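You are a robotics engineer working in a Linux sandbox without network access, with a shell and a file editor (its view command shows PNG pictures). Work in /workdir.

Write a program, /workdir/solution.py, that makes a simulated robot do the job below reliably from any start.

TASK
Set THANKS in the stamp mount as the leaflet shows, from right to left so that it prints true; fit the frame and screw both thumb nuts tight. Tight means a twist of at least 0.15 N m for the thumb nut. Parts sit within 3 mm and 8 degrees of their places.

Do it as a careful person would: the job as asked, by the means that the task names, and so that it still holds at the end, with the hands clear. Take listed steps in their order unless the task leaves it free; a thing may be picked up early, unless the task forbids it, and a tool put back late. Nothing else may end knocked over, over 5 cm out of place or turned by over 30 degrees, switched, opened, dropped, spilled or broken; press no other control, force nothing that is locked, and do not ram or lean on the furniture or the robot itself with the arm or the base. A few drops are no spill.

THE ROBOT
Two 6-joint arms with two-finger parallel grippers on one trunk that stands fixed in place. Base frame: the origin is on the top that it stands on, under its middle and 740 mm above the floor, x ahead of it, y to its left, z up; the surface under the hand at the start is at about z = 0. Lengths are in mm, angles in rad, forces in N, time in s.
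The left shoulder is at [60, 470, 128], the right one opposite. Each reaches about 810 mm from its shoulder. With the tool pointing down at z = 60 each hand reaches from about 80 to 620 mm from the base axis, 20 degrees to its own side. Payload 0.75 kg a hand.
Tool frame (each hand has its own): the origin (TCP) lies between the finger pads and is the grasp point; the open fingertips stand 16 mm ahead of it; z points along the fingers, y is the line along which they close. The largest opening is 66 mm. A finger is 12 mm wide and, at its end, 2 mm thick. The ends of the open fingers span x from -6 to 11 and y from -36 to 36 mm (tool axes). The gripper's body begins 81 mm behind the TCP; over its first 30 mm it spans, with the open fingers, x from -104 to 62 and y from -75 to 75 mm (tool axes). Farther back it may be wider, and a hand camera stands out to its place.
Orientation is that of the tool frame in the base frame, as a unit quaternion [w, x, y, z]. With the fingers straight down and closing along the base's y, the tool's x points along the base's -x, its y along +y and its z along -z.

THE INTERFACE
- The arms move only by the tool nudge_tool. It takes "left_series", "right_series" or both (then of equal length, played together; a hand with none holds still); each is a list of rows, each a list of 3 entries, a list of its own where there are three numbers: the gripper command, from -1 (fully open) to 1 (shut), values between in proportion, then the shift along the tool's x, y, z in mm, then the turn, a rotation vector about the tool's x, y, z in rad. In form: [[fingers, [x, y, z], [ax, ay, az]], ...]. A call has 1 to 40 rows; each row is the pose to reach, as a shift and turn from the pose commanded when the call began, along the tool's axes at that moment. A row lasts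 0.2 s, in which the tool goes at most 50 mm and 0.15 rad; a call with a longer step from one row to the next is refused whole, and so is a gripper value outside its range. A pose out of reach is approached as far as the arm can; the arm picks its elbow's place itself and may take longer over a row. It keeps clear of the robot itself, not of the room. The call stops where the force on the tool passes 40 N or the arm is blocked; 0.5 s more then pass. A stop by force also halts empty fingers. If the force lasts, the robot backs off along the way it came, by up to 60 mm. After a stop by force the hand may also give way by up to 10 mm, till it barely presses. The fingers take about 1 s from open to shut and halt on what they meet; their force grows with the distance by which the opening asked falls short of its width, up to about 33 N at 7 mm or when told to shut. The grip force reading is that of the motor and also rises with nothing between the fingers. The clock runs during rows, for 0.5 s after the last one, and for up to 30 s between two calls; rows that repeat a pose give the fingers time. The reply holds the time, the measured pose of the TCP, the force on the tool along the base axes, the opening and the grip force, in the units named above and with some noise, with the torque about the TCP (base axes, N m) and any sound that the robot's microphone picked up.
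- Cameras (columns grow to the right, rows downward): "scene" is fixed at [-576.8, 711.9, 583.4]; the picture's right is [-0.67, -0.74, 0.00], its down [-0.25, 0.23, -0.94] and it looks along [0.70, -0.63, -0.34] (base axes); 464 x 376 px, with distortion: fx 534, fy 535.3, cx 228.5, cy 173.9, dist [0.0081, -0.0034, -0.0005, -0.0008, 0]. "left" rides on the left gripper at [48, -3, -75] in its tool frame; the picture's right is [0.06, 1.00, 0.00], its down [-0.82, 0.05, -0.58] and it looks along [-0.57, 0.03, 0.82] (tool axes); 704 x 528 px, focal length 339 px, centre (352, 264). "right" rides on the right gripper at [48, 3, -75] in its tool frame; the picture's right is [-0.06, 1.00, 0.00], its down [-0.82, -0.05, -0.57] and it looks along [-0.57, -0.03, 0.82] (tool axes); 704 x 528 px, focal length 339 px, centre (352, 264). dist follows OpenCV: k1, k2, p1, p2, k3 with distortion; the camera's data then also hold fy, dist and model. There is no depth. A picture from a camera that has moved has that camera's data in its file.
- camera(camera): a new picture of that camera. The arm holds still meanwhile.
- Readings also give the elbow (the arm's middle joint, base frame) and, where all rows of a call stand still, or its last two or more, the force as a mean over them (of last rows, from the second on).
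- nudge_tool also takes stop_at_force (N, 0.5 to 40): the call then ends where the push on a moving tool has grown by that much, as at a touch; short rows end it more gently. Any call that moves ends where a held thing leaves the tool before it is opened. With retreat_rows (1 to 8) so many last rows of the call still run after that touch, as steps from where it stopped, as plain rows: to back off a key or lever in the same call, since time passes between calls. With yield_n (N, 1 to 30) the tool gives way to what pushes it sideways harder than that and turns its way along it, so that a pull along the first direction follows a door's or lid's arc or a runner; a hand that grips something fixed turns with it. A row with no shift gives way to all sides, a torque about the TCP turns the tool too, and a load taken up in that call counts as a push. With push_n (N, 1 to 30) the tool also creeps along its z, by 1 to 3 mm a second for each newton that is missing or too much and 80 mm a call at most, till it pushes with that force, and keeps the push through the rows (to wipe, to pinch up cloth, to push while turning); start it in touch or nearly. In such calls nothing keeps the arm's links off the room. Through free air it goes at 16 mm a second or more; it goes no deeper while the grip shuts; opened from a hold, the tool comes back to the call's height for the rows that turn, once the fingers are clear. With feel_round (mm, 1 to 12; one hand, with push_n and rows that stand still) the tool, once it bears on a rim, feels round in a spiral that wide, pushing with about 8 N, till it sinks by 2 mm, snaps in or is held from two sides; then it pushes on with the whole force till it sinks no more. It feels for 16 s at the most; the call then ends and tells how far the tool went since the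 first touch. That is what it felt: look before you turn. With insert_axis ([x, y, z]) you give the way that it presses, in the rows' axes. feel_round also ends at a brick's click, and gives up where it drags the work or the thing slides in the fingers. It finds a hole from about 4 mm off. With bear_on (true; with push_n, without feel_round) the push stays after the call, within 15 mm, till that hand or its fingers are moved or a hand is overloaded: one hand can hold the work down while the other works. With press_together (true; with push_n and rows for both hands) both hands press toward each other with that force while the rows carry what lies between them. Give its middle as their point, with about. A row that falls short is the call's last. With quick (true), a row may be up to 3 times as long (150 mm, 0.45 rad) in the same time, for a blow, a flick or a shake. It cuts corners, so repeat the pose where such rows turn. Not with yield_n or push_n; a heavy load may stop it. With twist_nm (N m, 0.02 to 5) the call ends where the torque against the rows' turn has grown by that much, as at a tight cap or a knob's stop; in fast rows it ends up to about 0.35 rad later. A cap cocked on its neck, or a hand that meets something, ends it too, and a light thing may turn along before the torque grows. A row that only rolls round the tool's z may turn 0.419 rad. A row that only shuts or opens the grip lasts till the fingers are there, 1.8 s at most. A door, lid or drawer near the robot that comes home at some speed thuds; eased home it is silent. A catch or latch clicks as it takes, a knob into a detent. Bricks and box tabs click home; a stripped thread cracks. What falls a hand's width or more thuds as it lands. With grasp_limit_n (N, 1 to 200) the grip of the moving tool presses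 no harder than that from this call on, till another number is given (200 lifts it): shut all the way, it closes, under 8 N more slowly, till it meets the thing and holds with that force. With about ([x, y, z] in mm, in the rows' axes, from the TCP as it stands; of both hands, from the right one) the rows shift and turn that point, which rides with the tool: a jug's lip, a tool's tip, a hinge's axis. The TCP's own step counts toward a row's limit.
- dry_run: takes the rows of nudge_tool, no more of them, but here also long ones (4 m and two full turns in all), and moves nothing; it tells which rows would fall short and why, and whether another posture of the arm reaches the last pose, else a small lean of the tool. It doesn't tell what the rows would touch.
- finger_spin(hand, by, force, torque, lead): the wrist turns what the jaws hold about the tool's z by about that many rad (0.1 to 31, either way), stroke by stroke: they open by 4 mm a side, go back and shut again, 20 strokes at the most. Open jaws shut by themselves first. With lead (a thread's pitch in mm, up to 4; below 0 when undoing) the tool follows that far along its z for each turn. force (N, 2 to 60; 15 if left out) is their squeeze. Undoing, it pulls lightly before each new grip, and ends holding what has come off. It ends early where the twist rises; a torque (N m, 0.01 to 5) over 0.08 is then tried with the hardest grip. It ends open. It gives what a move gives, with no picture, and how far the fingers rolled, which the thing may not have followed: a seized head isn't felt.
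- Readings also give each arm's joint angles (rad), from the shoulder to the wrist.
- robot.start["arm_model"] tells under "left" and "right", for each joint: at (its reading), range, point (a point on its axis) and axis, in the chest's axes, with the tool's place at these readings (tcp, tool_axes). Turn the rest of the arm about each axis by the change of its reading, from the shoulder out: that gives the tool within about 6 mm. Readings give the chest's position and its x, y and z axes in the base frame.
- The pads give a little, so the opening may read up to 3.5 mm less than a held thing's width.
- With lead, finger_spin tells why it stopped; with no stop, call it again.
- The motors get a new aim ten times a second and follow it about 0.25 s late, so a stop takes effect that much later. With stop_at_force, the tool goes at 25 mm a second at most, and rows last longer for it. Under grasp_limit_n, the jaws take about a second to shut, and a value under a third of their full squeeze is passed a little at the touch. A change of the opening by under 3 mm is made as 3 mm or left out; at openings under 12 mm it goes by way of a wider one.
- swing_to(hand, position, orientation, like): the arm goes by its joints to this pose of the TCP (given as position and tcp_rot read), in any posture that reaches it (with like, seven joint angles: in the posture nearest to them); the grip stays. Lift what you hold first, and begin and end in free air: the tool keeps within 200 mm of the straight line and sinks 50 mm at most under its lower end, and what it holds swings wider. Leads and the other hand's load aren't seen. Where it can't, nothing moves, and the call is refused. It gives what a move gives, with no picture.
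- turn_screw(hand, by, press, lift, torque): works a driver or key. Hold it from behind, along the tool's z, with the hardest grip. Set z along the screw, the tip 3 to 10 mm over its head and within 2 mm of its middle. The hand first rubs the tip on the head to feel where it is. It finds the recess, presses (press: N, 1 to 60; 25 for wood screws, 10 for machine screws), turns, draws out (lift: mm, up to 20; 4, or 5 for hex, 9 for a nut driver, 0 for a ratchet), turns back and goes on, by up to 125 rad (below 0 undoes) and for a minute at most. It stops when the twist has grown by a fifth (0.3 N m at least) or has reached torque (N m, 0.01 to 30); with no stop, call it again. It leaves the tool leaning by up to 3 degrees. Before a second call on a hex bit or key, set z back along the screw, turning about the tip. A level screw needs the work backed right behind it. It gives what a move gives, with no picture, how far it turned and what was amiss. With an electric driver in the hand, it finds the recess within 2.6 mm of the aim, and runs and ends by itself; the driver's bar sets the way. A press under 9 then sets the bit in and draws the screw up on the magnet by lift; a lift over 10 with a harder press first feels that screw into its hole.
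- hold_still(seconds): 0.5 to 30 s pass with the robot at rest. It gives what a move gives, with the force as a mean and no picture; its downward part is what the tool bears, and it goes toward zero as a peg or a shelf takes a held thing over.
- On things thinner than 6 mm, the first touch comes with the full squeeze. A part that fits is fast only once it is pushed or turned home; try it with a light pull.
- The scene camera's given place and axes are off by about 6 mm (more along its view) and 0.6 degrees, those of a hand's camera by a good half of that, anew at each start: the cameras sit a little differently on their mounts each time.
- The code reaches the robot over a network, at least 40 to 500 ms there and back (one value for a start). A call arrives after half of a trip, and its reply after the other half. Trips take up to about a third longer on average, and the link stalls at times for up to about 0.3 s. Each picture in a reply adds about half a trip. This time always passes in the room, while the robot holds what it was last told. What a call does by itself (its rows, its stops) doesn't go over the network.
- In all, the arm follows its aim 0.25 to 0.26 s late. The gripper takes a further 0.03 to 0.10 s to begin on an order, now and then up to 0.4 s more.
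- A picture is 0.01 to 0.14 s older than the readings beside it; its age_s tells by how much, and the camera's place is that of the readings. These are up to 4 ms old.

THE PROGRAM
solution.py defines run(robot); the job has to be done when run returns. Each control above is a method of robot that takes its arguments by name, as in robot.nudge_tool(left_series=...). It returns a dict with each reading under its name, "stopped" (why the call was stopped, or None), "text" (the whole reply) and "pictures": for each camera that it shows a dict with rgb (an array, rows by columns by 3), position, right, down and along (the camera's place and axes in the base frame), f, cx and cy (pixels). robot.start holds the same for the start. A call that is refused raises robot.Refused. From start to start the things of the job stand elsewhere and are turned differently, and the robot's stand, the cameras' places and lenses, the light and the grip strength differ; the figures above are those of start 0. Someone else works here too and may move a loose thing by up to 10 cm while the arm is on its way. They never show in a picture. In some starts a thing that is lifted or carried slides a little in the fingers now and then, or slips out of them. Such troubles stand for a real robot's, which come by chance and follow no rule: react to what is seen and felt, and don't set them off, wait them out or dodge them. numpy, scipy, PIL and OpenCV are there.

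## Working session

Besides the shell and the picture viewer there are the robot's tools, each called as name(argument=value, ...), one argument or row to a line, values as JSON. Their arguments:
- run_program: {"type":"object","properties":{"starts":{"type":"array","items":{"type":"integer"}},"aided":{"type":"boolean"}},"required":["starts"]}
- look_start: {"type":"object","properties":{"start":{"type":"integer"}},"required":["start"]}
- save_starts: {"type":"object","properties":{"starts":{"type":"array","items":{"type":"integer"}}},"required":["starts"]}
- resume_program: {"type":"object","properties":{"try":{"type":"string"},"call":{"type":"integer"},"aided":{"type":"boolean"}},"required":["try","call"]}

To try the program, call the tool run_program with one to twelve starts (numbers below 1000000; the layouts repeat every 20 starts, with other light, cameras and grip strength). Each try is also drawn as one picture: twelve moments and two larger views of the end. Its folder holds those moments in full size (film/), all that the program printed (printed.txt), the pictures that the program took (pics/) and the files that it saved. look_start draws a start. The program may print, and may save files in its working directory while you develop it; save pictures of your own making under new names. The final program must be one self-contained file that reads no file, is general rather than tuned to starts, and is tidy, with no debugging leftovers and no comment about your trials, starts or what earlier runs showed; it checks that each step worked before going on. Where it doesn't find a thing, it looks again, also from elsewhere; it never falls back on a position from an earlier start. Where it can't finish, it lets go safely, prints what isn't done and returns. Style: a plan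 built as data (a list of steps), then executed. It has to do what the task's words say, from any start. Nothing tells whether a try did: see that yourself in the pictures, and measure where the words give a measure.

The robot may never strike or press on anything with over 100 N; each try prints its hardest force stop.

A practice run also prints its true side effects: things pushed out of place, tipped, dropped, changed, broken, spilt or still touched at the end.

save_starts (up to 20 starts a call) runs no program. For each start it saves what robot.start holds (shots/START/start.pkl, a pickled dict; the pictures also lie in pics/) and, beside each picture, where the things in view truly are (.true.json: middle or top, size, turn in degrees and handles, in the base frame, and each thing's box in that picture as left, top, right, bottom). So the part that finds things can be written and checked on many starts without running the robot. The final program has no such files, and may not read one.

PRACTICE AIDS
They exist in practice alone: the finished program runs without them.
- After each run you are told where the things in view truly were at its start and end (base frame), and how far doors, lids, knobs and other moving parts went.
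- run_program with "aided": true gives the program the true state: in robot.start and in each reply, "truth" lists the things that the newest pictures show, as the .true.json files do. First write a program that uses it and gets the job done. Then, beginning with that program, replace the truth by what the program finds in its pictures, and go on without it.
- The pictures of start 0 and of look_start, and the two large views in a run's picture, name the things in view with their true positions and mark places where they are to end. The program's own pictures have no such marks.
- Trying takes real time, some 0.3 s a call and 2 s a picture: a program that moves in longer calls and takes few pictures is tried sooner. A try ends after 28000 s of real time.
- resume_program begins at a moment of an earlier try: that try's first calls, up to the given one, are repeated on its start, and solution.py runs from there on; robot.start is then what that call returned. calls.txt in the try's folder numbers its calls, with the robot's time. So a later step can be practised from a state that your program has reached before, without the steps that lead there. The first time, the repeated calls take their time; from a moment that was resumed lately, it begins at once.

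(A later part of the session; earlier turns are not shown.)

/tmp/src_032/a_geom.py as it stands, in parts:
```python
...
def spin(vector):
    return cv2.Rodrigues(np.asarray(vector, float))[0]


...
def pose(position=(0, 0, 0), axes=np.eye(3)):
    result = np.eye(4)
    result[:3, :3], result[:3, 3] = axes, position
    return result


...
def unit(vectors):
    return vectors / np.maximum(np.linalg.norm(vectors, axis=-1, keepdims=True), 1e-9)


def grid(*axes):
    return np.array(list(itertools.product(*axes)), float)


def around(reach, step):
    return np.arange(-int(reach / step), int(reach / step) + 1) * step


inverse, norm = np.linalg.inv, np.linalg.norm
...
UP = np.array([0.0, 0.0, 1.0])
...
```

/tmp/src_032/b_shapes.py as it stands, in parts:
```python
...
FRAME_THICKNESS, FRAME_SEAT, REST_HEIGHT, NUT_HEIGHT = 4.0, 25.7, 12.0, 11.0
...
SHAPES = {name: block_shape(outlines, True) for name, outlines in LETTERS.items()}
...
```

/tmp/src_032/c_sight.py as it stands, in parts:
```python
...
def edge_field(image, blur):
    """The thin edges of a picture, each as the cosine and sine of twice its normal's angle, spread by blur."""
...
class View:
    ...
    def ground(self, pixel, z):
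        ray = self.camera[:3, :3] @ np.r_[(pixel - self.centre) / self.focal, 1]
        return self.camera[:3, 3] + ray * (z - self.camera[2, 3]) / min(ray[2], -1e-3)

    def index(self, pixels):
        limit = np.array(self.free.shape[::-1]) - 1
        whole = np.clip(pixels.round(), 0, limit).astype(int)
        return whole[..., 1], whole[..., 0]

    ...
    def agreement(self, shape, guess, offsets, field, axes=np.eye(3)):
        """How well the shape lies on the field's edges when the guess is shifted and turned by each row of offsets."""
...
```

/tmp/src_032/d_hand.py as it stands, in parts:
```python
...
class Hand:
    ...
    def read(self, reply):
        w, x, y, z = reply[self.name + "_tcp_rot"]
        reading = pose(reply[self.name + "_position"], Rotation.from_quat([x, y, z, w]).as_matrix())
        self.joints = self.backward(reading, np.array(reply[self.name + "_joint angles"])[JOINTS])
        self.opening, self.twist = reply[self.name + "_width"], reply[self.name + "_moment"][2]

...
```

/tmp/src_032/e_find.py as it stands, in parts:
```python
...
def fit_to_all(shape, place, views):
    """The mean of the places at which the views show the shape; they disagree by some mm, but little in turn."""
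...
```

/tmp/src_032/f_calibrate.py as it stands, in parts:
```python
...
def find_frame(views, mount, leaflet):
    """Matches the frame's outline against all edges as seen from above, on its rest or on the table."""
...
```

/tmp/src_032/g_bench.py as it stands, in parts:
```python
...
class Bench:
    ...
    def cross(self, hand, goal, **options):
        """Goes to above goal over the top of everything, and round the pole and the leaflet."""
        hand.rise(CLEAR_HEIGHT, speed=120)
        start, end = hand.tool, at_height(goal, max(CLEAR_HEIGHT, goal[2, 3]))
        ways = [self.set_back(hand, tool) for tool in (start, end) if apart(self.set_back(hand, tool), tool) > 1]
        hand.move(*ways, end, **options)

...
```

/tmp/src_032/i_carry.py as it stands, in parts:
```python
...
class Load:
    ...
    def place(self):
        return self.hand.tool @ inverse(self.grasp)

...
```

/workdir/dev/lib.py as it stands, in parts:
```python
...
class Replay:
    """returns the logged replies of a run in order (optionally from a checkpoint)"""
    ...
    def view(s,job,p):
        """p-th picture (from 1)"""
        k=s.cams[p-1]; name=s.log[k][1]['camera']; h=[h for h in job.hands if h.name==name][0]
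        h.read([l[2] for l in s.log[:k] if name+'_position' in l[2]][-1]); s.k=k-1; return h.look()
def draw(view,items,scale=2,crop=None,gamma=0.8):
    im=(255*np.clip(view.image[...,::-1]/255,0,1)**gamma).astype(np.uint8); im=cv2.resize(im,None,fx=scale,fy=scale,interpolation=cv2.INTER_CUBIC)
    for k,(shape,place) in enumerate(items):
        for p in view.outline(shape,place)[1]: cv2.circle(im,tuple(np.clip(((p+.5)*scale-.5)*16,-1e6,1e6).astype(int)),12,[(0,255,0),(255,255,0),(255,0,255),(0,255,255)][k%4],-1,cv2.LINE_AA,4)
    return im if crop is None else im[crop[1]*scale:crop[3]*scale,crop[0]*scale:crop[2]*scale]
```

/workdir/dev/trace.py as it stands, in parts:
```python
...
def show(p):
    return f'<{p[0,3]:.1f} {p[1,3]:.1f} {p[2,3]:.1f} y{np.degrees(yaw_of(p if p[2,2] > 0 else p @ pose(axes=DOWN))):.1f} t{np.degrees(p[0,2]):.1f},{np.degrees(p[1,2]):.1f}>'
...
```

View /tmp/v.png

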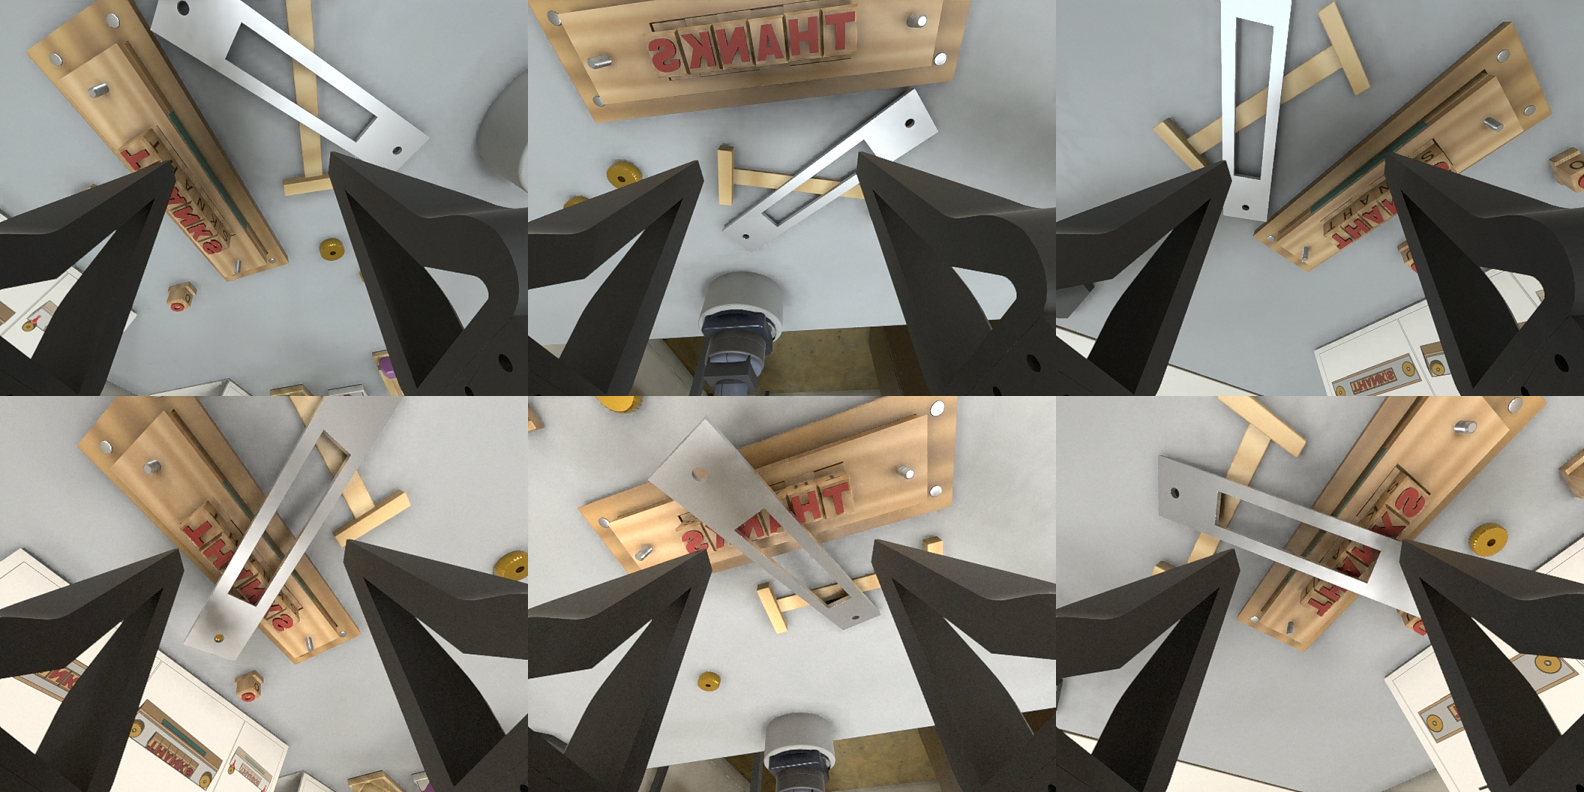

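run_program(
  starts=[603,604,605,607,608,610,611,612,614,617],
  aided=true,
)

```text
start 603: the program ran to its end; ended at 392 s after 211 calls; force stops 0; side effects: none; picture: runs/034_start603/film.png
truly, at the start (base frame, mm): letter t block middle [249.0, 147.0, 14.0], turned 49.0 degrees; letter h block middle [286.0, -309.0, 14.0], turned 45.0 degrees; letter a block middle [443.0, -146.0, 14.0], turned -134.0 degrees; letter n block middle [387.0, -350.0, 14.0], turned 82.0 degrees; letter k block middle [394.0, 3.0, 14.0], turned 159.0 degrees; letter s block middle [237.0, -225.0, 14.0], turned -171.0 degrees; metal frame middle [237.0, -70.0, 14.0], turned -90.0 degrees; thumb nut middle [159.0, 9.0, 6.0], turned 86.0 degrees; thumb nut middle [337.0, -263.0, 6.0], turned 27.0 degrees; letter o block middle [439.0, 60.0, 14.0], turned -94.0 degrees; letter u block middle [435.0, -96.0, 14.0], turned -87.0 degrees; stamp mount middle [335.0, -70.0, 20.0], turned -90.0 degrees; frame rest middle [237.0, -70.0, 6.0], turned -90.0 degrees; leaflet middle [602.0, -64.0, 133.0], turned -96.0 degrees
truly, at the end (base frame, mm): letter t block middle [334.0, -119.0, 32.0], turned -90.0 degrees; letter h block middle [334.0, -101.0, 32.0], turned -90.0 degrees; letter a block middle [334.0, -82.0, 32.0], turned -90.0 degrees; letter n block middle [334.0, -63.0, 32.0], turned -90.0 degrees; letter k block middle [334.0, -44.0, 32.0], turned -90.0 degrees; letter s block middle [334.0, -25.0, 32.0], turned -90.0 degrees; metal frame middle [292.0, -67.0, 38.0], turned 33.0 degrees; thumb nut middle [159.0, 9.0, 6.0], turned 86.0 degrees; thumb nut middle [337.0, -263.0, 6.0], turned 27.0 degrees; stamp mount middle [334.0,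 -71.0, 20.0], turned -90.0 degrees; frame rest middle [237.0, -70.0, 6.0], turned -90.0 degrees; letter u block middle [435.0, -96.0, 14.0], turned -87.0 degrees; letter o block middle [439.0, 60.0, 14.0], turned -94.0 degrees; leaflet middle [602.0, -64.0, 133.0], turned -96.0 degrees
THANKS is set, the frame is on and both nuts are tight.
fit frame: let go on purpose

start 604: the program ran to its end; ended at 308 s after 183 calls; force stops 0; side effects: none; picture: runs/034_start604/film.png
truly, at the start (base frame, mm): letter t block middle [152.0, -215.0, 14.0], turned 7.0 degrees; letter h block middle [439.0, -149.0, 14.0], turned -151.0 degrees; letter a block middle [419.0, -210.0, 14.0], turned -41.0 degrees; letter n block middle [468.0, -50.0, 14.0], turned -169.0 degrees; letter k block middle [259.0, -196.0, 14.0], turned -130.0 degrees; letter s block middle [466.0, 10.0, 14.0], turned -140.0 degrees; metal frame middle [248.0, 37.0, 14.0], turned -97.0 degrees; thumb nut middle [279.0, 246.0, 6.0], turned 130.0 degrees; thumb nut middle [472.0, -258.0, 6.0], turned 174.0 degrees; red ribbon spool middle [442.0, 488.0, 42.0], turned 0.0 degrees; yellow ribbon spool middle [442.0, 436.0, 42.0], turned 0.0 degrees; blue ribbon spool middle [442.0, 540.0, 42.0], turned 0.0 degrees; green ribbon spool middle [442.0, 592.0, 42.0], turned 0.0 degrees; dispenser cradle middle [335.0, 540.0, 29.0], turned -90.0 degrees; spool rest middle [442.0, 540.0, 18.0], turned -90.0 degrees; orange ribbon spool middle [442.0, 644.0, 42.0], turned 0.0 degrees
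truly, at the end (base frame, mm): letter t block middle [334.0, -119.0, 32.0], turned -90.0 degrees; letter h block middle [334.0, -101.0, 32.0], turned 90.0 degrees; letter a block middle [334.0, -82.0, 32.0], turned -90.0 degrees; letter n block middle [334.0, -63.0, 32.0], turned 90.0 degrees; letter k block middle [335.0, -44.0, 32.0], turned -90.0 degrees; letter s block middle [334.0, -25.0, 32.0], turned -90.0 degrees; metal frame middle [278.0, -9.0, 32.0], turned -17.0 degrees; thumb nut middle [279.0, 246.0, 6.0], turned 130.0 degrees; thumb nut middle [472.0, -258.0, 6.0], turned 174.0 degrees; frame rest middle [248.0, 38.0, 6.0], turned -97.0 degrees; stamp mount middle [334.0, -71.0, 20.0], turned -90.0 degrees; letter o block middle [439.0, 60.0, 14.0], turned -94.0 degrees; letter u block middle [435.0, -96.0, 14.0], turned -87.0 degrees; wooden rod middle [238.0, 436.0, 20.0], turned 90.0 degrees; rod rest middle [238.0, 433.0, 11.0], turned -90.0 degrees; yellow ribbon spool middle [442.0, 436.0, 42.0], turned 0.0 degrees
THANKS is set, the frame is on and both nuts are tight.
fit frame: let go on purpose

start 605: the program ran to its end; ended at 476 s after 223 calls; force stops 0; side effects: none; picture: runs/034_start605/film.png
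truly, at the start (base frame, mm): letter t block middle [386.0, -220.0, 14.0], turned 168.0 degrees; letter h block middle [114.0, -263.0, 14.0], turned 47.0 degrees; letter a block middle [323.0, 102.0, 14.0], turned -115.0 degrees; letter n block middle [380.0, -390.0, 14.0], turned -131.0 degrees; letter k block middle [362.0, 173.0, 14.0], turned -25.0 degrees; letter s block middle [181.0, -356.0, 14.0], turned 85.0 degrees; metal frame middle [191.0, -96.0, 14.0], turned -92.0 degrees; thumb nut middle [126.0, -79.0, 6.0], turned 127.0 degrees; thumb nut middle [266.0, -311.0, 6.0], turned 53.0 degrees; letter o block middle [389.0, 10.0, 14.0], turned -94.0 degrees; stamp mount middle [285.0, -120.0, 20.0], turned -90.0 degrees; letter u block middle [385.0, -146.0, 14.0], turned -87.0 degrees; leaflet middle [535.0, -140.0, 133.0], turned -89.0 degrees; frame rest middle [191.0, -96.0, 6.0], turned -92.0 degrees; yellow ribbon spool middle [392.0, 386.0, 42.0], turned 0.0 degrees; wooden rod middle [188.0, 386.0, 20.0], turned 90.0 degrees
truly, at the end (base frame, mm): letter t block middle [284.0, -169.0, 32.0], turned -90.0 degrees; letter h block middle [284.0, -150.0, 32.0], turned -90.0 degrees; letter a block middle [284.0, -132.0, 32.0], turned -90.0 degrees; letter n block middle [284.0, -113.0, 32.0], turned 90.0 degrees; letter k block middle [284.0, -94.0, 32.0], turned -90.0 degrees; letter s block middle [284.0, -75.0, 32.0], turned -90.0 degrees; metal frame middle [281.0, -122.0, 48.0], turned 80.0 degrees; thumb nut middle [126.0, -79.0, 6.0], turned 127.0 degrees; thumb nut middle [266.0, -311.0, 6.0], turned 53.0 degrees; stamp mount middle [285.0, -121.0, 20.0], turned -90.0 degrees; frame rest middle [191.0, -96.0, 6.0], turned -92.0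 degrees; letter u block middle [385.0, -146.0, 14.0], turned -87.0 degrees; letter o block middle [389.0, 10.0, 14.0], turned -94.0 degrees; wooden rod middle [188.0, 386.0, 20.0], turned 90.0 degrees; yellow ribbon spool middle [392.0, 386.0, 42.0], turned 0.0 degrees; leaflet middle [535.0, -140.0, 133.0], turned -89.0 degrees
THANKS is set, the frame is on and both nuts are tight.
fit frame: let go on purpose

start 607: the program ran to its end; ended at 358 s after 211 calls; force stops 0; side effects: none; picture: runs/034_start607/film.png
truly, at the start (base frame, mm): letter t block middle [421.0, 111.0, 14.0], turned -15.0 degrees; letter h block middle [404.0, -290.0, 14.0], turned -138.0 degrees; letter a block middle [283.0, 106.0, 14.0], turned 169.0 degrees; letter n block middle [541.0, -308.0, 14.0], turned -50.0 degrees; letter k block middle [385.0, -66.0, 14.0], turned -2.0 degrees; letter s block middle [405.0, -13.0, 14.0], turned 7.0 degrees; metal frame middle [200.0, -55.0, 14.0], turned -112.0 degrees; thumb nut middle [466.0, -10.0, 6.0], turned 138.0 degrees; thumb nut middle [326.0, -269.0, 6.0], turned 19.0 degrees; stamp mount middle [335.0, -70.0, 20.0], turned -90.0 degrees; letter o block middle [439.0, 60.0, 14.0], turned -94.0 degrees; letter u block middle [435.0, -96.0, 14.0], turned -87.0 degrees; frame rest middle [200.0, -55.0, 6.0], turned -112.0 degrees; leaflet middle [620.0, -46.0, 133.0], turned -92.0 degrees; wooden rod middle [238.0, 436.0, 20.0], turned 90.0 degrees; yellow ribbon spool middle [442.0, 436.0, 42.0], turned 0.0 degrees
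truly, at the end (base frame, mm): letter t block middle [335.0, -119.0, 32.0], turned -89.0 degrees; letter h block middle [336.0, -100.0, 32.0], turned 91.0 degrees; letter a block middle [335.0, -81.0, 32.0], turned -89.0 degrees; letter n block middle [335.0, -63.0, 32.0], turned 91.0 degrees; letter k block middle [334.0, -44.0, 32.0], turned -89.0 degrees; letter s block middle [334.0, -25.0, 32.0], turned -89.0 degrees; metal frame middle [240.0, -63.0, 10.0], turned -110.0 degrees; thumb nut middle [466.0, -10.0, 6.0], turned 138.0 degrees; thumb nut middle [326.0, -269.0, 6.0], turned 19.0 degrees; stamp mount middle [335.0, -71.0, 20.0], turned -89.0 degrees; frame rest middle [200.0, -55.0, 6.0], turned -112.0 degrees; letter u block middle [435.0, -96.0, 14.0], turned -87.0 degrees; letter o block middle [439.0, 60.0, 14.0], turned -94.0 degrees; wooden rod middle [238.0, 436.0, 20.0], turned 90.0 degrees; rod rest middle [238.0, 433.0, 11.0], turned -90.0 degrees; yellow ribbon spool middle [442.0, 436.0, 42.0], turned 0.0 degrees
THANKS is set, the frame is on and both nuts are tight.
fit frame: let go on purpose

start 608: the program ran to its end; ended at 360 s after 224 calls; force stops 0; side effects: none; picture: runs/034_start608/film.png
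truly, at the start (base frame, mm): letter t block middle [97.0, -237.0, 14.0], turned 42.0 degrees; letter h block middle [477.0, -344.0, 14.0], turned 96.0 degrees; letter a block middle [253.0, 62.0, 14.0], turned 20.0 degrees; letter n block middle [151.0, -349.0, 14.0], turned 124.0 degrees; letter k block middle [366.0, -76.0, 14.0], turned 159.0 degrees; letter s block middle [282.0, -325.0, 14.0], turned -29.0 degrees; metal frame middle [176.0, -133.0, 14.0], turned -92.0 degrees; thumb nut middle [398.0, -346.0, 6.0], turned 121.0 degrees; blue ribbon spool middle [392.0, 490.0, 42.0], turned 0.0 degrees; red ribbon spool middle [392.0, 438.0, 42.0], turned 0.0 degrees; green ribbon spool middle [392.0, 542.0, 42.0], turned 0.0 degrees; yellow ribbon spool middle [392.0, 386.0, 42.0], turned 0.0 degrees; leaflet middle [569.0, 490.0, 133.0], turned -90.0 degrees; spool rest middle [392.0, 490.0, 18.0], turned -90.0 degrees; orange ribbon spool middle [392.0, 594.0, 42.0], turned 0.0 degrees; dispenser cradle middle [285.0, 490.0, 29.0], turned -90.0 degrees
truly, at the end (base frame, mm): letter h block middle [285.0, -151.0, 32.0], turned 90.0 degrees; letter a block middle [286.0, -132.0, 32.0], turned -90.0 degrees; letter n block middle [285.0, -113.0, 32.0], turned -90.0 degrees; letter k block middle [285.0, -94.0, 32.0], turned -90.0 degrees; letter s block middle [285.0, -74.0, 32.0], turned -90.0 degrees; metal frame middle [211.0, -128.0, 30.0], turned -26.0 degrees; thumb nut middle [75.0, -76.0, 6.0], turned 138.0 degrees; thumb nut middle [398.0, -346.0, 6.0], turned 121.0 degrees; frame rest middle [176.0, -133.0, 6.0], turned -92.0 degrees; stamp mount middle [286.0, -121.0, 20.0], turned -90.0 degrees; letter u block middle [385.0, -146.0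, 14.0], turned -87.0 degrees; letter o block middle [389.0, 10.0, 14.0], turned -94.0 degrees; wooden rod middle [188.0, 386.0, 20.0], turned 90.0 degrees; yellow ribbon spool middle [392.0, 386.0, 42.0], turned 0.0 degrees; rod rest middle [188.0, 383.0, 11.0], turned -90.0 degrees; red ribbon spool middle [392.0, 438.0, 42.0], turned 0.0 degrees
fit A: the grasp on A missed
THANKS is set, the frame is on and both nuts are tight.
fit frame: let go on purpose

start 610: the program ran to its end; ended at 402 s after 234 calls; force stops 0; side effects: none; picture: runs/034_start610/film.png
truly, at the start (base frame, mm): letter t block middle [253.0, -362.0, 14.0], turned -126.0 degrees; letter h block middle [396.0, -100.0, 14.0], turned 3.0 degrees; letter a block middle [223.0, 152.0, 14.0], turned 112.0 degrees; letter n block middle [340.0, -277.0, 14.0], turned 98.0 degrees; letter k block middle [115.0, 12.0, 14.0], turned 20.0 degrees; letter s block middle [615.0, 65.0, 14.0], turned 11.0 degrees; metal frame middle [214.0, -85.0, 14.0], turned -93.0 degrees; thumb nut middle [376.0, 200.0, 6.0], turned -165.0 degrees; thumb nut middle [265.0, -259.0, 6.0], turned 41.0 degrees; stamp mount middle [335.0, -70.0, 20.0], turned -90.0 degrees; frame rest middle [214.0, -85.0, 6.0], turned -93.0 degrees; letter o block middle [439.0, 60.0, 14.0], turned -94.0 degrees; letter u block middle [435.0, -96.0, 14.0], turned -87.0 degrees; leaflet middle [571.0, -201.0, 133.0], turned -89.0 degrees; wooden rod middle [238.0, 436.0, 20.0], turned 90.0 degrees
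truly, at the end (base frame, mm): letter t block middle [334.0, -119.0, 32.0], turned -90.0 degrees; letter h block middle [334.0, -100.0, 32.0], turned -90.0 degrees; letter a block middle [334.0, -81.0, 32.0], turned -90.0 degrees; letter n block middle [334.0, -62.0, 32.0], turned -90.0 degrees; letter k block middle [334.0, -43.0, 32.0], turned -90.0 degrees; letter s block middle [334.0, -24.0, 32.0], turned -90.0 degrees; metal frame middle [219.0, -103.0, 9.0], turned -59.0 degrees; thumb nut middle [265.0, -259.0, 6.0], turned 41.0 degrees; frame rest middle [209.0, -87.0, 6.0], turned -97.0 degrees; stamp mount middle [334.0, -71.0, 20.0], turned -90.0 degrees; letter u block middle [435.0, -96.0, 14.0], turned -87.0 degrees; wooden rod middle [238.0, 436.0, 20.0], turned 90.0 degrees; letter o block middle [439.0, 60.0, 14.0], turned -94.0 degrees; rod rest middle [238.0, 433.0, 11.0], turned -90.0 degrees; yellow ribbon spool middle [442.0, 436.0, 42.0], turned 0.0 degrees; dispenser cradle middle [335.0, 540.0, 29.0], turned -90.0 degrees
THANKS is set, the frame is on and both nuts are tight.
fit frame: let go on purpose

start 611: the program ran to its end; ended at 296 s after 187 calls; force stops 0; side effects: none; picture: runs/034_start611/film.png
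truly, at the start (base frame, mm): letter t block middle [428.0, -280.0, 14.0], turned -159.0 degrees; letter h block middle [479.0, -259.0, 14.0], turned 71.0 degrees; letter a block middle [272.0, 106.0, 14.0], turned -71.0 degrees; letter n block middle [416.0, -39.0, 14.0], turned -26.0 degrees; letter k block middle [448.0, -152.0, 14.0], turned -10.0 degrees; letter s block middle [110.0, -117.0, 14.0], turned 25.0 degrees; metal frame middle [246.0, -75.0, 14.0], turned -92.0 degrees; thumb nut middle [471.0, 142.0, 6.0], turned 24.0 degrees; thumb nut middle [173.0, -280.0, 6.0], turned 149.0 degrees; stamp mount middle [335.0, -70.0, 20.0], turned -90.0 degrees; frame rest middle [246.0, -75.0, 6.0], turned -92.0 degrees; letter o block middle [439.0, 60.0, 14.0], turned -94.0 degrees; letter u block middle [435.0, -96.0, 14.0], turned -87.0 degrees; leaflet middle [624.0, -92.0, 133.0], turned -93.0 degrees; wooden rod middle [238.0, 436.0, 20.0], turned 90.0 degrees
truly, at the end (base frame, mm): letter t block middle [335.0, -119.0, 32.0], turned -90.0 degrees; letter h block middle [335.0, -101.0, 32.0], turned -90.0 degrees; letter a block middle [335.0, -82.0, 32.0], turned -90.0 degrees; letter n block middle [335.0, -63.0, 32.0], turned -90.0 degrees; letter k block middle [335.0, -44.0, 32.0], turned -90.0 degrees; letter s block middle [335.0, -25.0, 32.0], turned -90.0 degrees; metal frame middle [267.0, -66.0, 14.0], turned 101.0 degrees; thumb nut middle [471.0, 142.0, 6.0], turned 24.0 degrees; thumb nut middle [173.0, -280.0, 6.0], turned 149.0 degrees; stamp mount middle [335.0, -71.0, 20.0], turned -90.0 degrees; frame rest middle [246.0, -75.0, 6.0], turned -92.0 degrees; letter u block middle [435.0, -96.0, 14.0], turned -87.0 degrees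; letter o block middle [439.0, 60.0, 14.0], turned -94.0 degrees; wooden rod middle [238.0, 436.0, 20.0], turned 90.0 degrees; rod rest middle [238.0, 433.0, 11.0], turned -90.0 degrees; yellow ribbon spool middle [442.0, 436.0, 42.0], turned 0.0 degrees
THANKS is set, the frame is on and both nuts are tight.
fit frame: let go on purpose

start 612: the program ran to its end; ended at 440 s after 212 calls; force stops 0; side effects: none; picture: runs/034_start612/film.png
truly, at the start (base frame, mm): letter t block middle [359.0, 3.0, 14.0], turned 98.0 degrees; letter h block middle [388.0, 51.0, 14.0], turned -136.0 degrees; letter a block middle [439.0, 82.0, 14.0], turned 141.0 degrees; letter n block middle [245.0, -367.0, 14.0], turned -62.0 degrees; letter k block middle [387.0, -99.0, 14.0], turned -149.0 degrees; letter s block middle [403.0, -328.0, 14.0], turned -74.0 degrees; metal frame middle [153.0, -144.0, 14.0], turned -115.0 degrees; thumb nut middle [272.0, 53.0, 6.0], turned 164.0 degrees; thumb nut middle [335.0, -436.0, 6.0], turned 108.0 degrees; letter o block middle [389.0, -40.0, 14.0], turned -94.0 degrees; letter u block middle [385.0, -196.0, 14.0], turned -87.0 degrees; stamp mount middle [285.0, -170.0, 20.0], turned -90.0 degrees; leaflet middle [575.0, -215.0, 133.0], turned -88.0 degrees; frame rest middle [153.0, -144.0, 6.0], turned -115.0 degrees; wooden rod middle [188.0, 336.0, 20.0], turned 90.0 degrees; yellow ribbon spool middle [392.0, 336.0, 42.0], turned 0.0 degrees
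truly, at the end (base frame, mm): letter t block middle [286.0, -219.0, 32.0], turned -90.0 degrees; letter h block middle [286.0, -201.0, 32.0], turned -90.0 degrees; letter a block middle [286.0, -182.0, 32.0], turned -90.0 degrees; letter n block middle [286.0, -163.0, 32.0], turned 90.0 degrees; letter k block middle [286.0, -144.0, 32.0], turned -90.0 degrees; letter s block middle [286.0, -125.0, 32.0], turned -90.0 degrees; metal frame middle [209.0, -157.0, 30.0], turned -179.0 degrees; thumb nut middle [272.0, 53.0, 6.0], turned 164.0 degrees; thumb nut middle [335.0, -436.0, 6.0], turned 108.0 degrees; frame rest middle [153.0, -145.0, 6.0], turned -116.0 degrees; stamp mount middle [286.0, -171.0, 20.0], turned -90.0 degrees; letter u block middle [385.0, -196.0, 14.0], turned -87.0 degrees; letter o block middle [389.0, -40.0, 14.0], turned -94.0 degrees; wooden rod middle [188.0, 336.0, 20.0], turned 90.0 degrees; rod rest middle [188.0, 333.0, 11.0], turned -90.0 degrees; leaflet middle [569.0, 440.0, 133.0], turned -90.0 degrees
THANKS is set, the frame is on and both nuts are tight.
fit frame: let go on purpose

start 614: the program ran to its end; ended at 395 s after 214 calls; force stops 0; side effects: none; picture: runs/034_start614/film.png
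truly, at the start (base frame, mm): letter t block middle [294.0, 119.0, 14.0], turned 31.0 degrees; letter h block middle [199.0, -342.0, 14.0], turned -161.0 degrees; letter a block middle [442.0, -22.0, 14.0], turned -178.0 degrees; letter n block middle [159.0, -193.0, 14.0], turned 60.0 degrees; letter k block middle [336.0, -304.0, 14.0], turned -124.0 degrees; letter s block middle [392.0, -117.0, 14.0], turned -8.0 degrees; metal frame middle [228.0, -139.0, 14.0], turned -89.0 degrees; thumb nut middle [152.0, -62.0, 6.0], turned -110.0 degrees; thumb nut middle [426.0, -261.0, 6.0], turned 3.0 degrees; letter o block middle [439.0, 60.0, 14.0], turned -94.0 degrees; stamp mount middle [335.0, -70.0, 20.0], turned -90.0 degrees; letter u block middle [435.0, -96.0, 14.0], turned -87.0 degrees; frame rest middle [228.0, -139.0, 6.0], turned -89.0 degrees; leaflet middle [601.0, -120.0, 133.0], turned -87.0 degrees; wooden rod middle [238.0, 436.0, 20.0], turned 90.0 degrees; yellow ribbon spool middle [442.0, 436.0, 42.0], turned 0.0 degrees
truly, at the end (base frame, mm): letter t block middle [334.0, -119.0, 32.0], turned -90.0 degrees; letter h block middle [334.0, -101.0, 32.0], turned -90.0 degrees; letter a block middle [334.0, -82.0, 32.0], turned -90.0 degrees; letter n block middle [334.0, -63.0, 32.0], turned -90.0 degrees; letter k block middle [334.0, -44.0, 32.0], turned -90.0 degrees; letter s block middle [334.0, -25.0, 32.0], turned -91.0 degrees; metal frame middle [264.0, -65.0, 2.0], turned 90.0 degrees; thumb nut middle [152.0, -62.0, 6.0], turned -110.0 degrees; thumb nut middle [426.0, -261.0, 6.0], turned 3.0 degrees; stamp mount middle [334.0, -71.0, 20.0], turned -90.0 degrees; letter u block middle [435.0, -96.0, 14.0], turned -87.0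 degrees; frame rest middle [221.0, -140.0, 6.0], turned -84.0 degrees; letter o block middle [439.0, 60.0, 14.0], turned -94.0 degrees; wooden rod middle [238.0, 436.0, 20.0], turned 90.0 degrees; rod rest middle [238.0, 433.0, 11.0], turned -90.0 degrees; leaflet middle [601.0, -120.0, 133.0], turned -87.0 degrees
THANKS is set, the frame is on and both nuts are tight.
fit frame: let go on purpose

start 617: the program ran to its end; ended at 330 s after 197 calls; force stops 0; side effects: none; picture: runs/034_start617/film.png
truly, at the start (base frame, mm): letter t block middle [273.0, 40.0, 14.0], turned -69.0 degrees; letter h block middle [438.0, -145.0, 14.0], turned 23.0 degrees; letter a block middle [411.0, -252.0, 14.0], turned -2.0 degrees; letter n block middle [165.0, -185.0, 14.0], turned -30.0 degrees; letter k block middle [351.0, -336.0, 14.0], turned -98.0 degrees; letter s block middle [433.0, -88.0, 14.0], turned 114.0 degrees; metal frame middle [245.0, -132.0, 14.0], turned -88.0 degrees; thumb nut middle [411.0, 28.0, 6.0], turned -103.0 degrees; thumb nut middle [458.0, -302.0, 6.0], turned 23.0 degrees; frame rest middle [245.0, -132.0, 6.0], turned -88.0 degrees; letter o block middle [439.0, -40.0, 14.0], turned -94.0 degrees; stamp mount middle [335.0, -170.0, 20.0], turned -90.0 degrees; letter u block middle [435.0, -196.0, 14.0], turned -87.0 degrees; leaflet middle [608.0, -163.0, 133.0], turned -94.0 degrees; rod rest middle [238.0, 333.0, 11.0], turned -90.0 degrees
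truly, at the end (base frame, mm): letter t block middle [335.0, -219.0, 32.0], turned -90.0 degrees; letter h block middle [335.0, -201.0, 32.0], turned 90.0 degrees; letter a block middle [336.0, -182.0, 32.0], turned -90.0 degrees; letter n block middle [335.0, -163.0, 32.0], turned 90.0 degrees; letter k block middle [335.0, -144.0, 32.0], turned -90.0 degrees; letter s block middle [335.0, -125.0, 32.0], turned -90.0 degrees; metal frame middle [278.0, -149.0, 33.0], turned 22.0 degrees; thumb nut middle [411.0, 28.0, 6.0], turned -103.0 degrees; thumb nut middle [458.0, -302.0, 6.0], turned 23.0 degrees; stamp mount middle [335.0, -171.0, 20.0], turned -90.0 degrees; frame rest middle [245.0, -132.0, 6.0], turned -88.0 degrees; letter u block middle [435.0, -196.0, 14.0], turned -87.0 degrees; letter o block middle [439.0, -40.0, 14.0], turned -94.0 degrees; leaflet middle [608.0, -163.0, 133.0], turned -94.0 degrees
THANKS is set, the frame is on and both nuts are tight.
fit frame: let go on purpose
```

```bash
cd /workdir && for d in runs/034_start*; do echo "$d $(grep DROPPED $d/notes.txt | cut -c1-120) $(grep -c LOOKOUT $d/notes.txt) $(grep LOOKOUT $d/notes.txt | tail -1)"; done; grep -B9 -A6 "TROUBLE fit A" runs/034_start608/notes.txt | cut -c1-200
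```

```text
runs/034_start603 [202 p44 374s] DROPPED 19 20 frame <316.1 -75.0 79.5 y142.0 t-0.2,0.0> ['292,-67,38/33/17'] 3 [211 p47 392s] LOOKOUT ['292,-67,38/33/17']
runs/034_start604 [174 p41 291s] DROPPED 14 20 frame <291.5 -22.6 81.0 y97.1 t0.0,0.1> ['278,-9,32/-17/16'] 3 [183 p44 308s] LOOKOUT ['278,-9,32/-17/16']
runs/034_start605 [214 p45 455s] DROPPED 6 7 frame <291.0 -122.0 81.8 y-179.8 t-0.2,0.0> ['281,-122,48/80/0'] 3 [223 p48 476s] LOOKOUT ['281,-122,48/80/0']
runs/034_start607 [202 p45 342s] DROPPED 4 7 frame <330.0 -70.1 80.1 y-1.7 t-0.2,0.0> ['240,-63,10/-110/21'] 3 [211 p48 358s] LOOKOUT ['240,-63,10/-110/21']
runs/034_start608 [215 p47 343s] DROPPED 12 20 frame <233.5 -127.6 81.7 y88.7 t-0.0,-0.2> ['211,-128,30/-26/15'] 3 [224 p50 360s] LOOKOUT ['211,-128,30/-26/15']
runs/034_start610 [225 p46 383s] DROPPED 11 20 frame <271.4 -76.3 80.7 y81.4 t-0.1,0.1> ['219,-103,9/-59/3'] 3 [234 p49 402s] LOOKOUT ['219,-103,9/-59/3']
runs/034_start611 [178 p42 280s] DROPPED 4 7 frame <341.6 -66.0 80.3 y177.8 t-0.2,0.1> ['267,-66,14/101/0'] 3 [187 p45 296s] LOOKOUT ['267,-66,14/101/0']
runs/034_start612 [203 p43 418s] DROPPED 12 20 frame <231.4 -158.2 80.0 y-113.9 t0.1,-0.3> ['209,-157,30/-179/15'] 3 [212 p46 439s] LOOKOUT ['209,-157,30/-179/15']
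runs/034_start614 [205 p47 377s] DROPPED 3 7 frame <330.8 -79.8 80.1 y171.8 t-0.1,-0.2> ['264,-65,2/90/0'] 3 [214 p50 395s] LOOKOUT ['264,-65,2/90/0']
runs/034_start617 [188 p44 313s] DROPPED 16 20 frame <308.0 -157.4 78.9 y120.0 t-0.4,0.2> ['278,-149,33/22/17'] 3 [197 p47 330s] LOOKOUT ['278,-149,33/22/17']
[80 p23 126s]   lower (-0.2 -0.5 -1.1 | -0.1 0.1 0.1) [1.4, 0.8, 3.6] ['285,-147,34/90/1']
[81 p23 128s] slid (-0.3 0.2 4.0 | 0.0 0.2 0.1) ([6.0, 9.6, -1.7], [-0.11, 0.06, 0.01]) ['285,-151,36/90/1']
[85 p24 132s] mount (1.1 -0.3 0.3 | 0.1 -0.2 0.2) 179 0.92
[85 p24 132s]    fitted T <0.2 -48.5 17.6 y-89.7 t0.1,-0.1> 44 1.00 True ['285,-169,32/-90/0']
[85 p24 132s]    fitted H <-0.1 -29.4 17.9 y-89.6 t0.1,0.0> 52 0.87 True ['285,-150,32/90/0']
[85 p24 132s] ==== STEP 3 fit A
[85 p24 132s] approach A right 0.00 <260.3 61.8 27.5 y20.0 t0.0,0.0> direct
[88 p25 138s] spot A <256.5 60.9 1.2 y19.3 t0.5,0.2> 153 0.92 True ['253,62,14/20/0']
[91 p25 143s] take A (-0.0 -0.3 0.4 | 0.0 0.0 -0.4) 28.90 25.40
[91 p25 143s] TROUBLE fit A the grasp on A missed
[93 p25 146s] ==== STEP 4 fit A
[93 p25 146s] approach A right 0.00 <259.9 62.1 28.7 y19.3 t-0.5,-0.2> direct
[96 p26 148s] spot A <257.2 59.5 1.2 y19.3 t0.6,0.3> 153 0.92 True ['253,61,14/20/0']
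[98 p26 152s] settle off (-0.2 -1.2 1.5 | 0.0 -0.1 0.2)
[100 p26 155s] settle off (0.3 0.2 1.9 | 0.2 0.3 -0.1)
[103 p26 159s] take A (1.0 1.0 0.4 | -0.1 -0.0 -0.3) 21.10 25.10
```

```bash
cd /workdir && cat > dev/t_tilt.py <<'E'
exec(open('/workdir/dev/lib.py').read())
import sys,time,re
from multiprocessing import Pool
if len(sys.argv)>1: exec(open(sys.argv[1]).read())
def case(n):
    R=Replay(n); job=R.job(); ps=[int(m) for m in re.findall(r' p(\d+) \d+s\] LOOKOUT',open(R.d+'/notes.txt').read())]
    views=[R.view(job,p) for p in ps]; tr=re.findall(r'LOOKOUT (.*)',open(R.d+'/notes.txt').read())[-1]
    return job,views,tr
def one(n):
    job,views,tr=case(n); t=time.time()
    old=find_frame(views,job.places['mount'],job.places['leaflet'])
    fit=TEST(job,views)
    ims=[draw(v,[(SHAPES['frame'],fit.place)],1) for v in views]
    cv2.imwrite(f'/tmp/tilt_{n[-3:]}.png',cv2.resize(np.hstack(ims),None,fx=.75,fy=.75,interpolation=cv2.INTER_AREA))
    return f"{n} {tr} old {show(old) if old is not None else None} new {show(fit.place@pose((0,0,2)))} {fit.hits} {fit.share:.2f} {time.time()-t:.0f}s"
CASES=[f'33/{s}' for s in (600,601,602)]+[f'34/{s}' for s in (603,604,605,607,608,610,611,612,614,617)]
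if __name__=='__main__':
    cv2.setNumThreads(1)
    with Pool(min(13,len(__import__('os').sched_getaffinity(0)))) as p:
        for r in p.imap(one,CASES): print(r,flush=True)
E
cat > /tmp/v1.py <<'E'
def edge_planes(view):
    grey = np.uint8(np.clip(view.image.mean(2), 0, 255))
    ends = cv2.createLineSegmentDetector().detect(grey)[0].reshape(-1, 2, 2)
    for a, b in ends[norm(ends[:, 0] - ends[:, 1], axis=1) > 50]:
        if view.free[view.index((a + b) / 2)]:
            yield view.camera[:3, 3], view.ground(a, 20), view.ground(b, 20)

def find_leaning_frame(views, point):
    shape, fields = SHAPES["frame"], [edge_field(view.image, 2.5) * view.free[..., None] for view in views]
    planes = [[(eye, unit(np.cross(a - eye, b - eye)), (a + b) / 2) for eye, a, b in edge_planes(view) if norm((a+b)/2 - point) < 220] for view in views]
    offsets, guesses = grid([0], around(120, 4), [0], [0], [0], [0]), []
    n = 0
    for one, other in itertools.combinations(planes, 2):
        for (e1, n1, m1), (e2, n2, m2) in itertools.product(one, other):
            along = unit(np.cross(n1, n2))
            middle = np.linalg.lstsq([n1, n2, along], [n1 @ e1, n2 @ e2, along @ point], rcond=None)[0]
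            if abs(along[2]) < 0.5 and -10 < middle[2] < 80 and norm((middle - point)[:2]) < 150 and norm(m1 - m2) < 200:
                n += 1
                across = unit(np.cross(along, UP))
                for roll, side in itertools.product(around(0.45, 0.15), (-21, 21)):
                    guess = pose(middle, np.transpose([across, along, np.cross(across, along)]) @ spin((0, roll, 0))) @ pose((side, 0, -FRAME_THICKNESS))
                    scores = sum(view.agreement(shape, guess, offsets, field, guess[:3, :3]) for view, field in zip(views, fields))
                    guesses.append((scores.max(), guess @ pose(offsets[scores.argmax(), :3])))
    guesses.sort(key=lambda guess: -guess[0])
    print([len(p) for p in planes], n, [round(g[0]) for g in guesses[:12]])
    return max((fit_to_all(shape, place, views) for _, place in guesses[:12]), key=lambda fit: fit.hits * fit.share)
def TEST(job,views): return find_leaning_frame(views, job.traces['frame'])
E
nproc; python3 -c "import cv2;print(cv2.__version__)"; OMP_NUM_THREADS=1 OPENBLAS_NUM_THREADS=1 timeout 560 python3 dev/t_tilt.py /tmp/v1.py
```

```text
2
4.12.0
33/600 ['241,-68,14/-82/0'] old <239.5 -70.3 12.7 y6.8 t-0.3,0.3> new <239.0 -70.9 14.4 y-173.2 t-0.4,0.1> 760 0.95 30s
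33/601 ['165,-102,7/-56/180'] old <169.8 -99.0 7.0 y33.8 t-0.5,-0.4> new <169.8 -100.0 6.9 y33.9 t0.2,0.4> 727 0.94 36s
33/602 ['291,-87,36/21/19'] old None new <291.3 -89.8 36.0 y109.4 t-18.5,-0.1> 762 0.88 25s
34/603 ['292,-67,38/33/17'] old None new <292.2 -71.1 37.9 y-59.1 t-17.3,0.5> 773 0.88 27s
34/604 ['278,-9,32/-17/16'] old None new <275.9 -7.9 32.2 y72.2 t-14.7,6.3> 749 0.95 33s
34/605 ['281,-122,48/80/0'] old None new <283.7 -123.1 48.3 y-9.4 t-1.0,0.3> 734 0.94 37s
34/607 ['240,-63,10/-110/21'] old None new <344.2 -75.0 12.5 y0.6 t-24.9,-1.9> 550 0.59 38s
34/608 ['211,-128,30/-26/15'] old None new <213.7 -128.9 30.8 y64.8 t-14.7,0.4> 727 0.84 35s
34/610 ['219,-103,9/-59/3'] old <223.0 -97.3 9.0 y33.4 t-0.0,-1.4> new <222.6 -100.7 8.7 y32.0 t1.8,-3.1> 747 0.97 32s
34/611 ['267,-66,14/101/0'] old <274.1 -61.3 11.1 y11.4 t0.0,0.0> new <345.3 -67.1 23.3 y0.7 t7.2,-0.9> 529 0.59 29s
34/612 ['209,-157,30/-179/15'] old None new <207.6 -154.4 30.5 y91.6 t-14.9,-0.5> 820 0.90 36s
34/614 ['264,-65,2/90/0'] old <266.2 -74.0 4.9 y-0.6 t-1.5,-0.0> new <262.7 -70.6 2.1 y-0.6 t0.2,0.3> 615 0.99 22s
34/617 ['278,-149,33/22/17'] old None new <280.2 -148.0 33.3 y110.7 t-17.0,-0.0> 755 0.86 26s
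[30, 32, 24] 285 [906, 905, 902, 899, 876, 874, 866, 864, 860, 854, 842, 831]
[20, 22, 22] 140 [859, 857, 855, 854, 854, 786, 768, 742, 700, 673, 625, 623]
[20, 29, 24] 206 [910, 906, 903, 901, 891, 886, 886, 869, 856, 848, 817, 799]
[24, 24, 22] 184 [804, 801, 800, 793, 791, 790, 789, 785, 745, 743, 741, 740]
[20, 19, 21] 217 [768, 768, 767, 765, 762, 758, 758, 757, 756, 756, 748, 744]
[23, 20, 26] 160 [750, 738, 734, 733, 730, 728, 725, 725, 716, 713, 709, 706]
[20, 12, 19] 127 [818, 816, 765, 761, 748, 722, 722, 721, 713, 698, 695, 694]
```

```bash
cd /workdir && python3 -c "
import cv2,numpy as np
cv2.imwrite('/tmp/v.png',np.vstack([cv2.imread(f'/tmp/tilt_{n}.png') for n in (607,611,605)]))"
```

```text
(no output)
```

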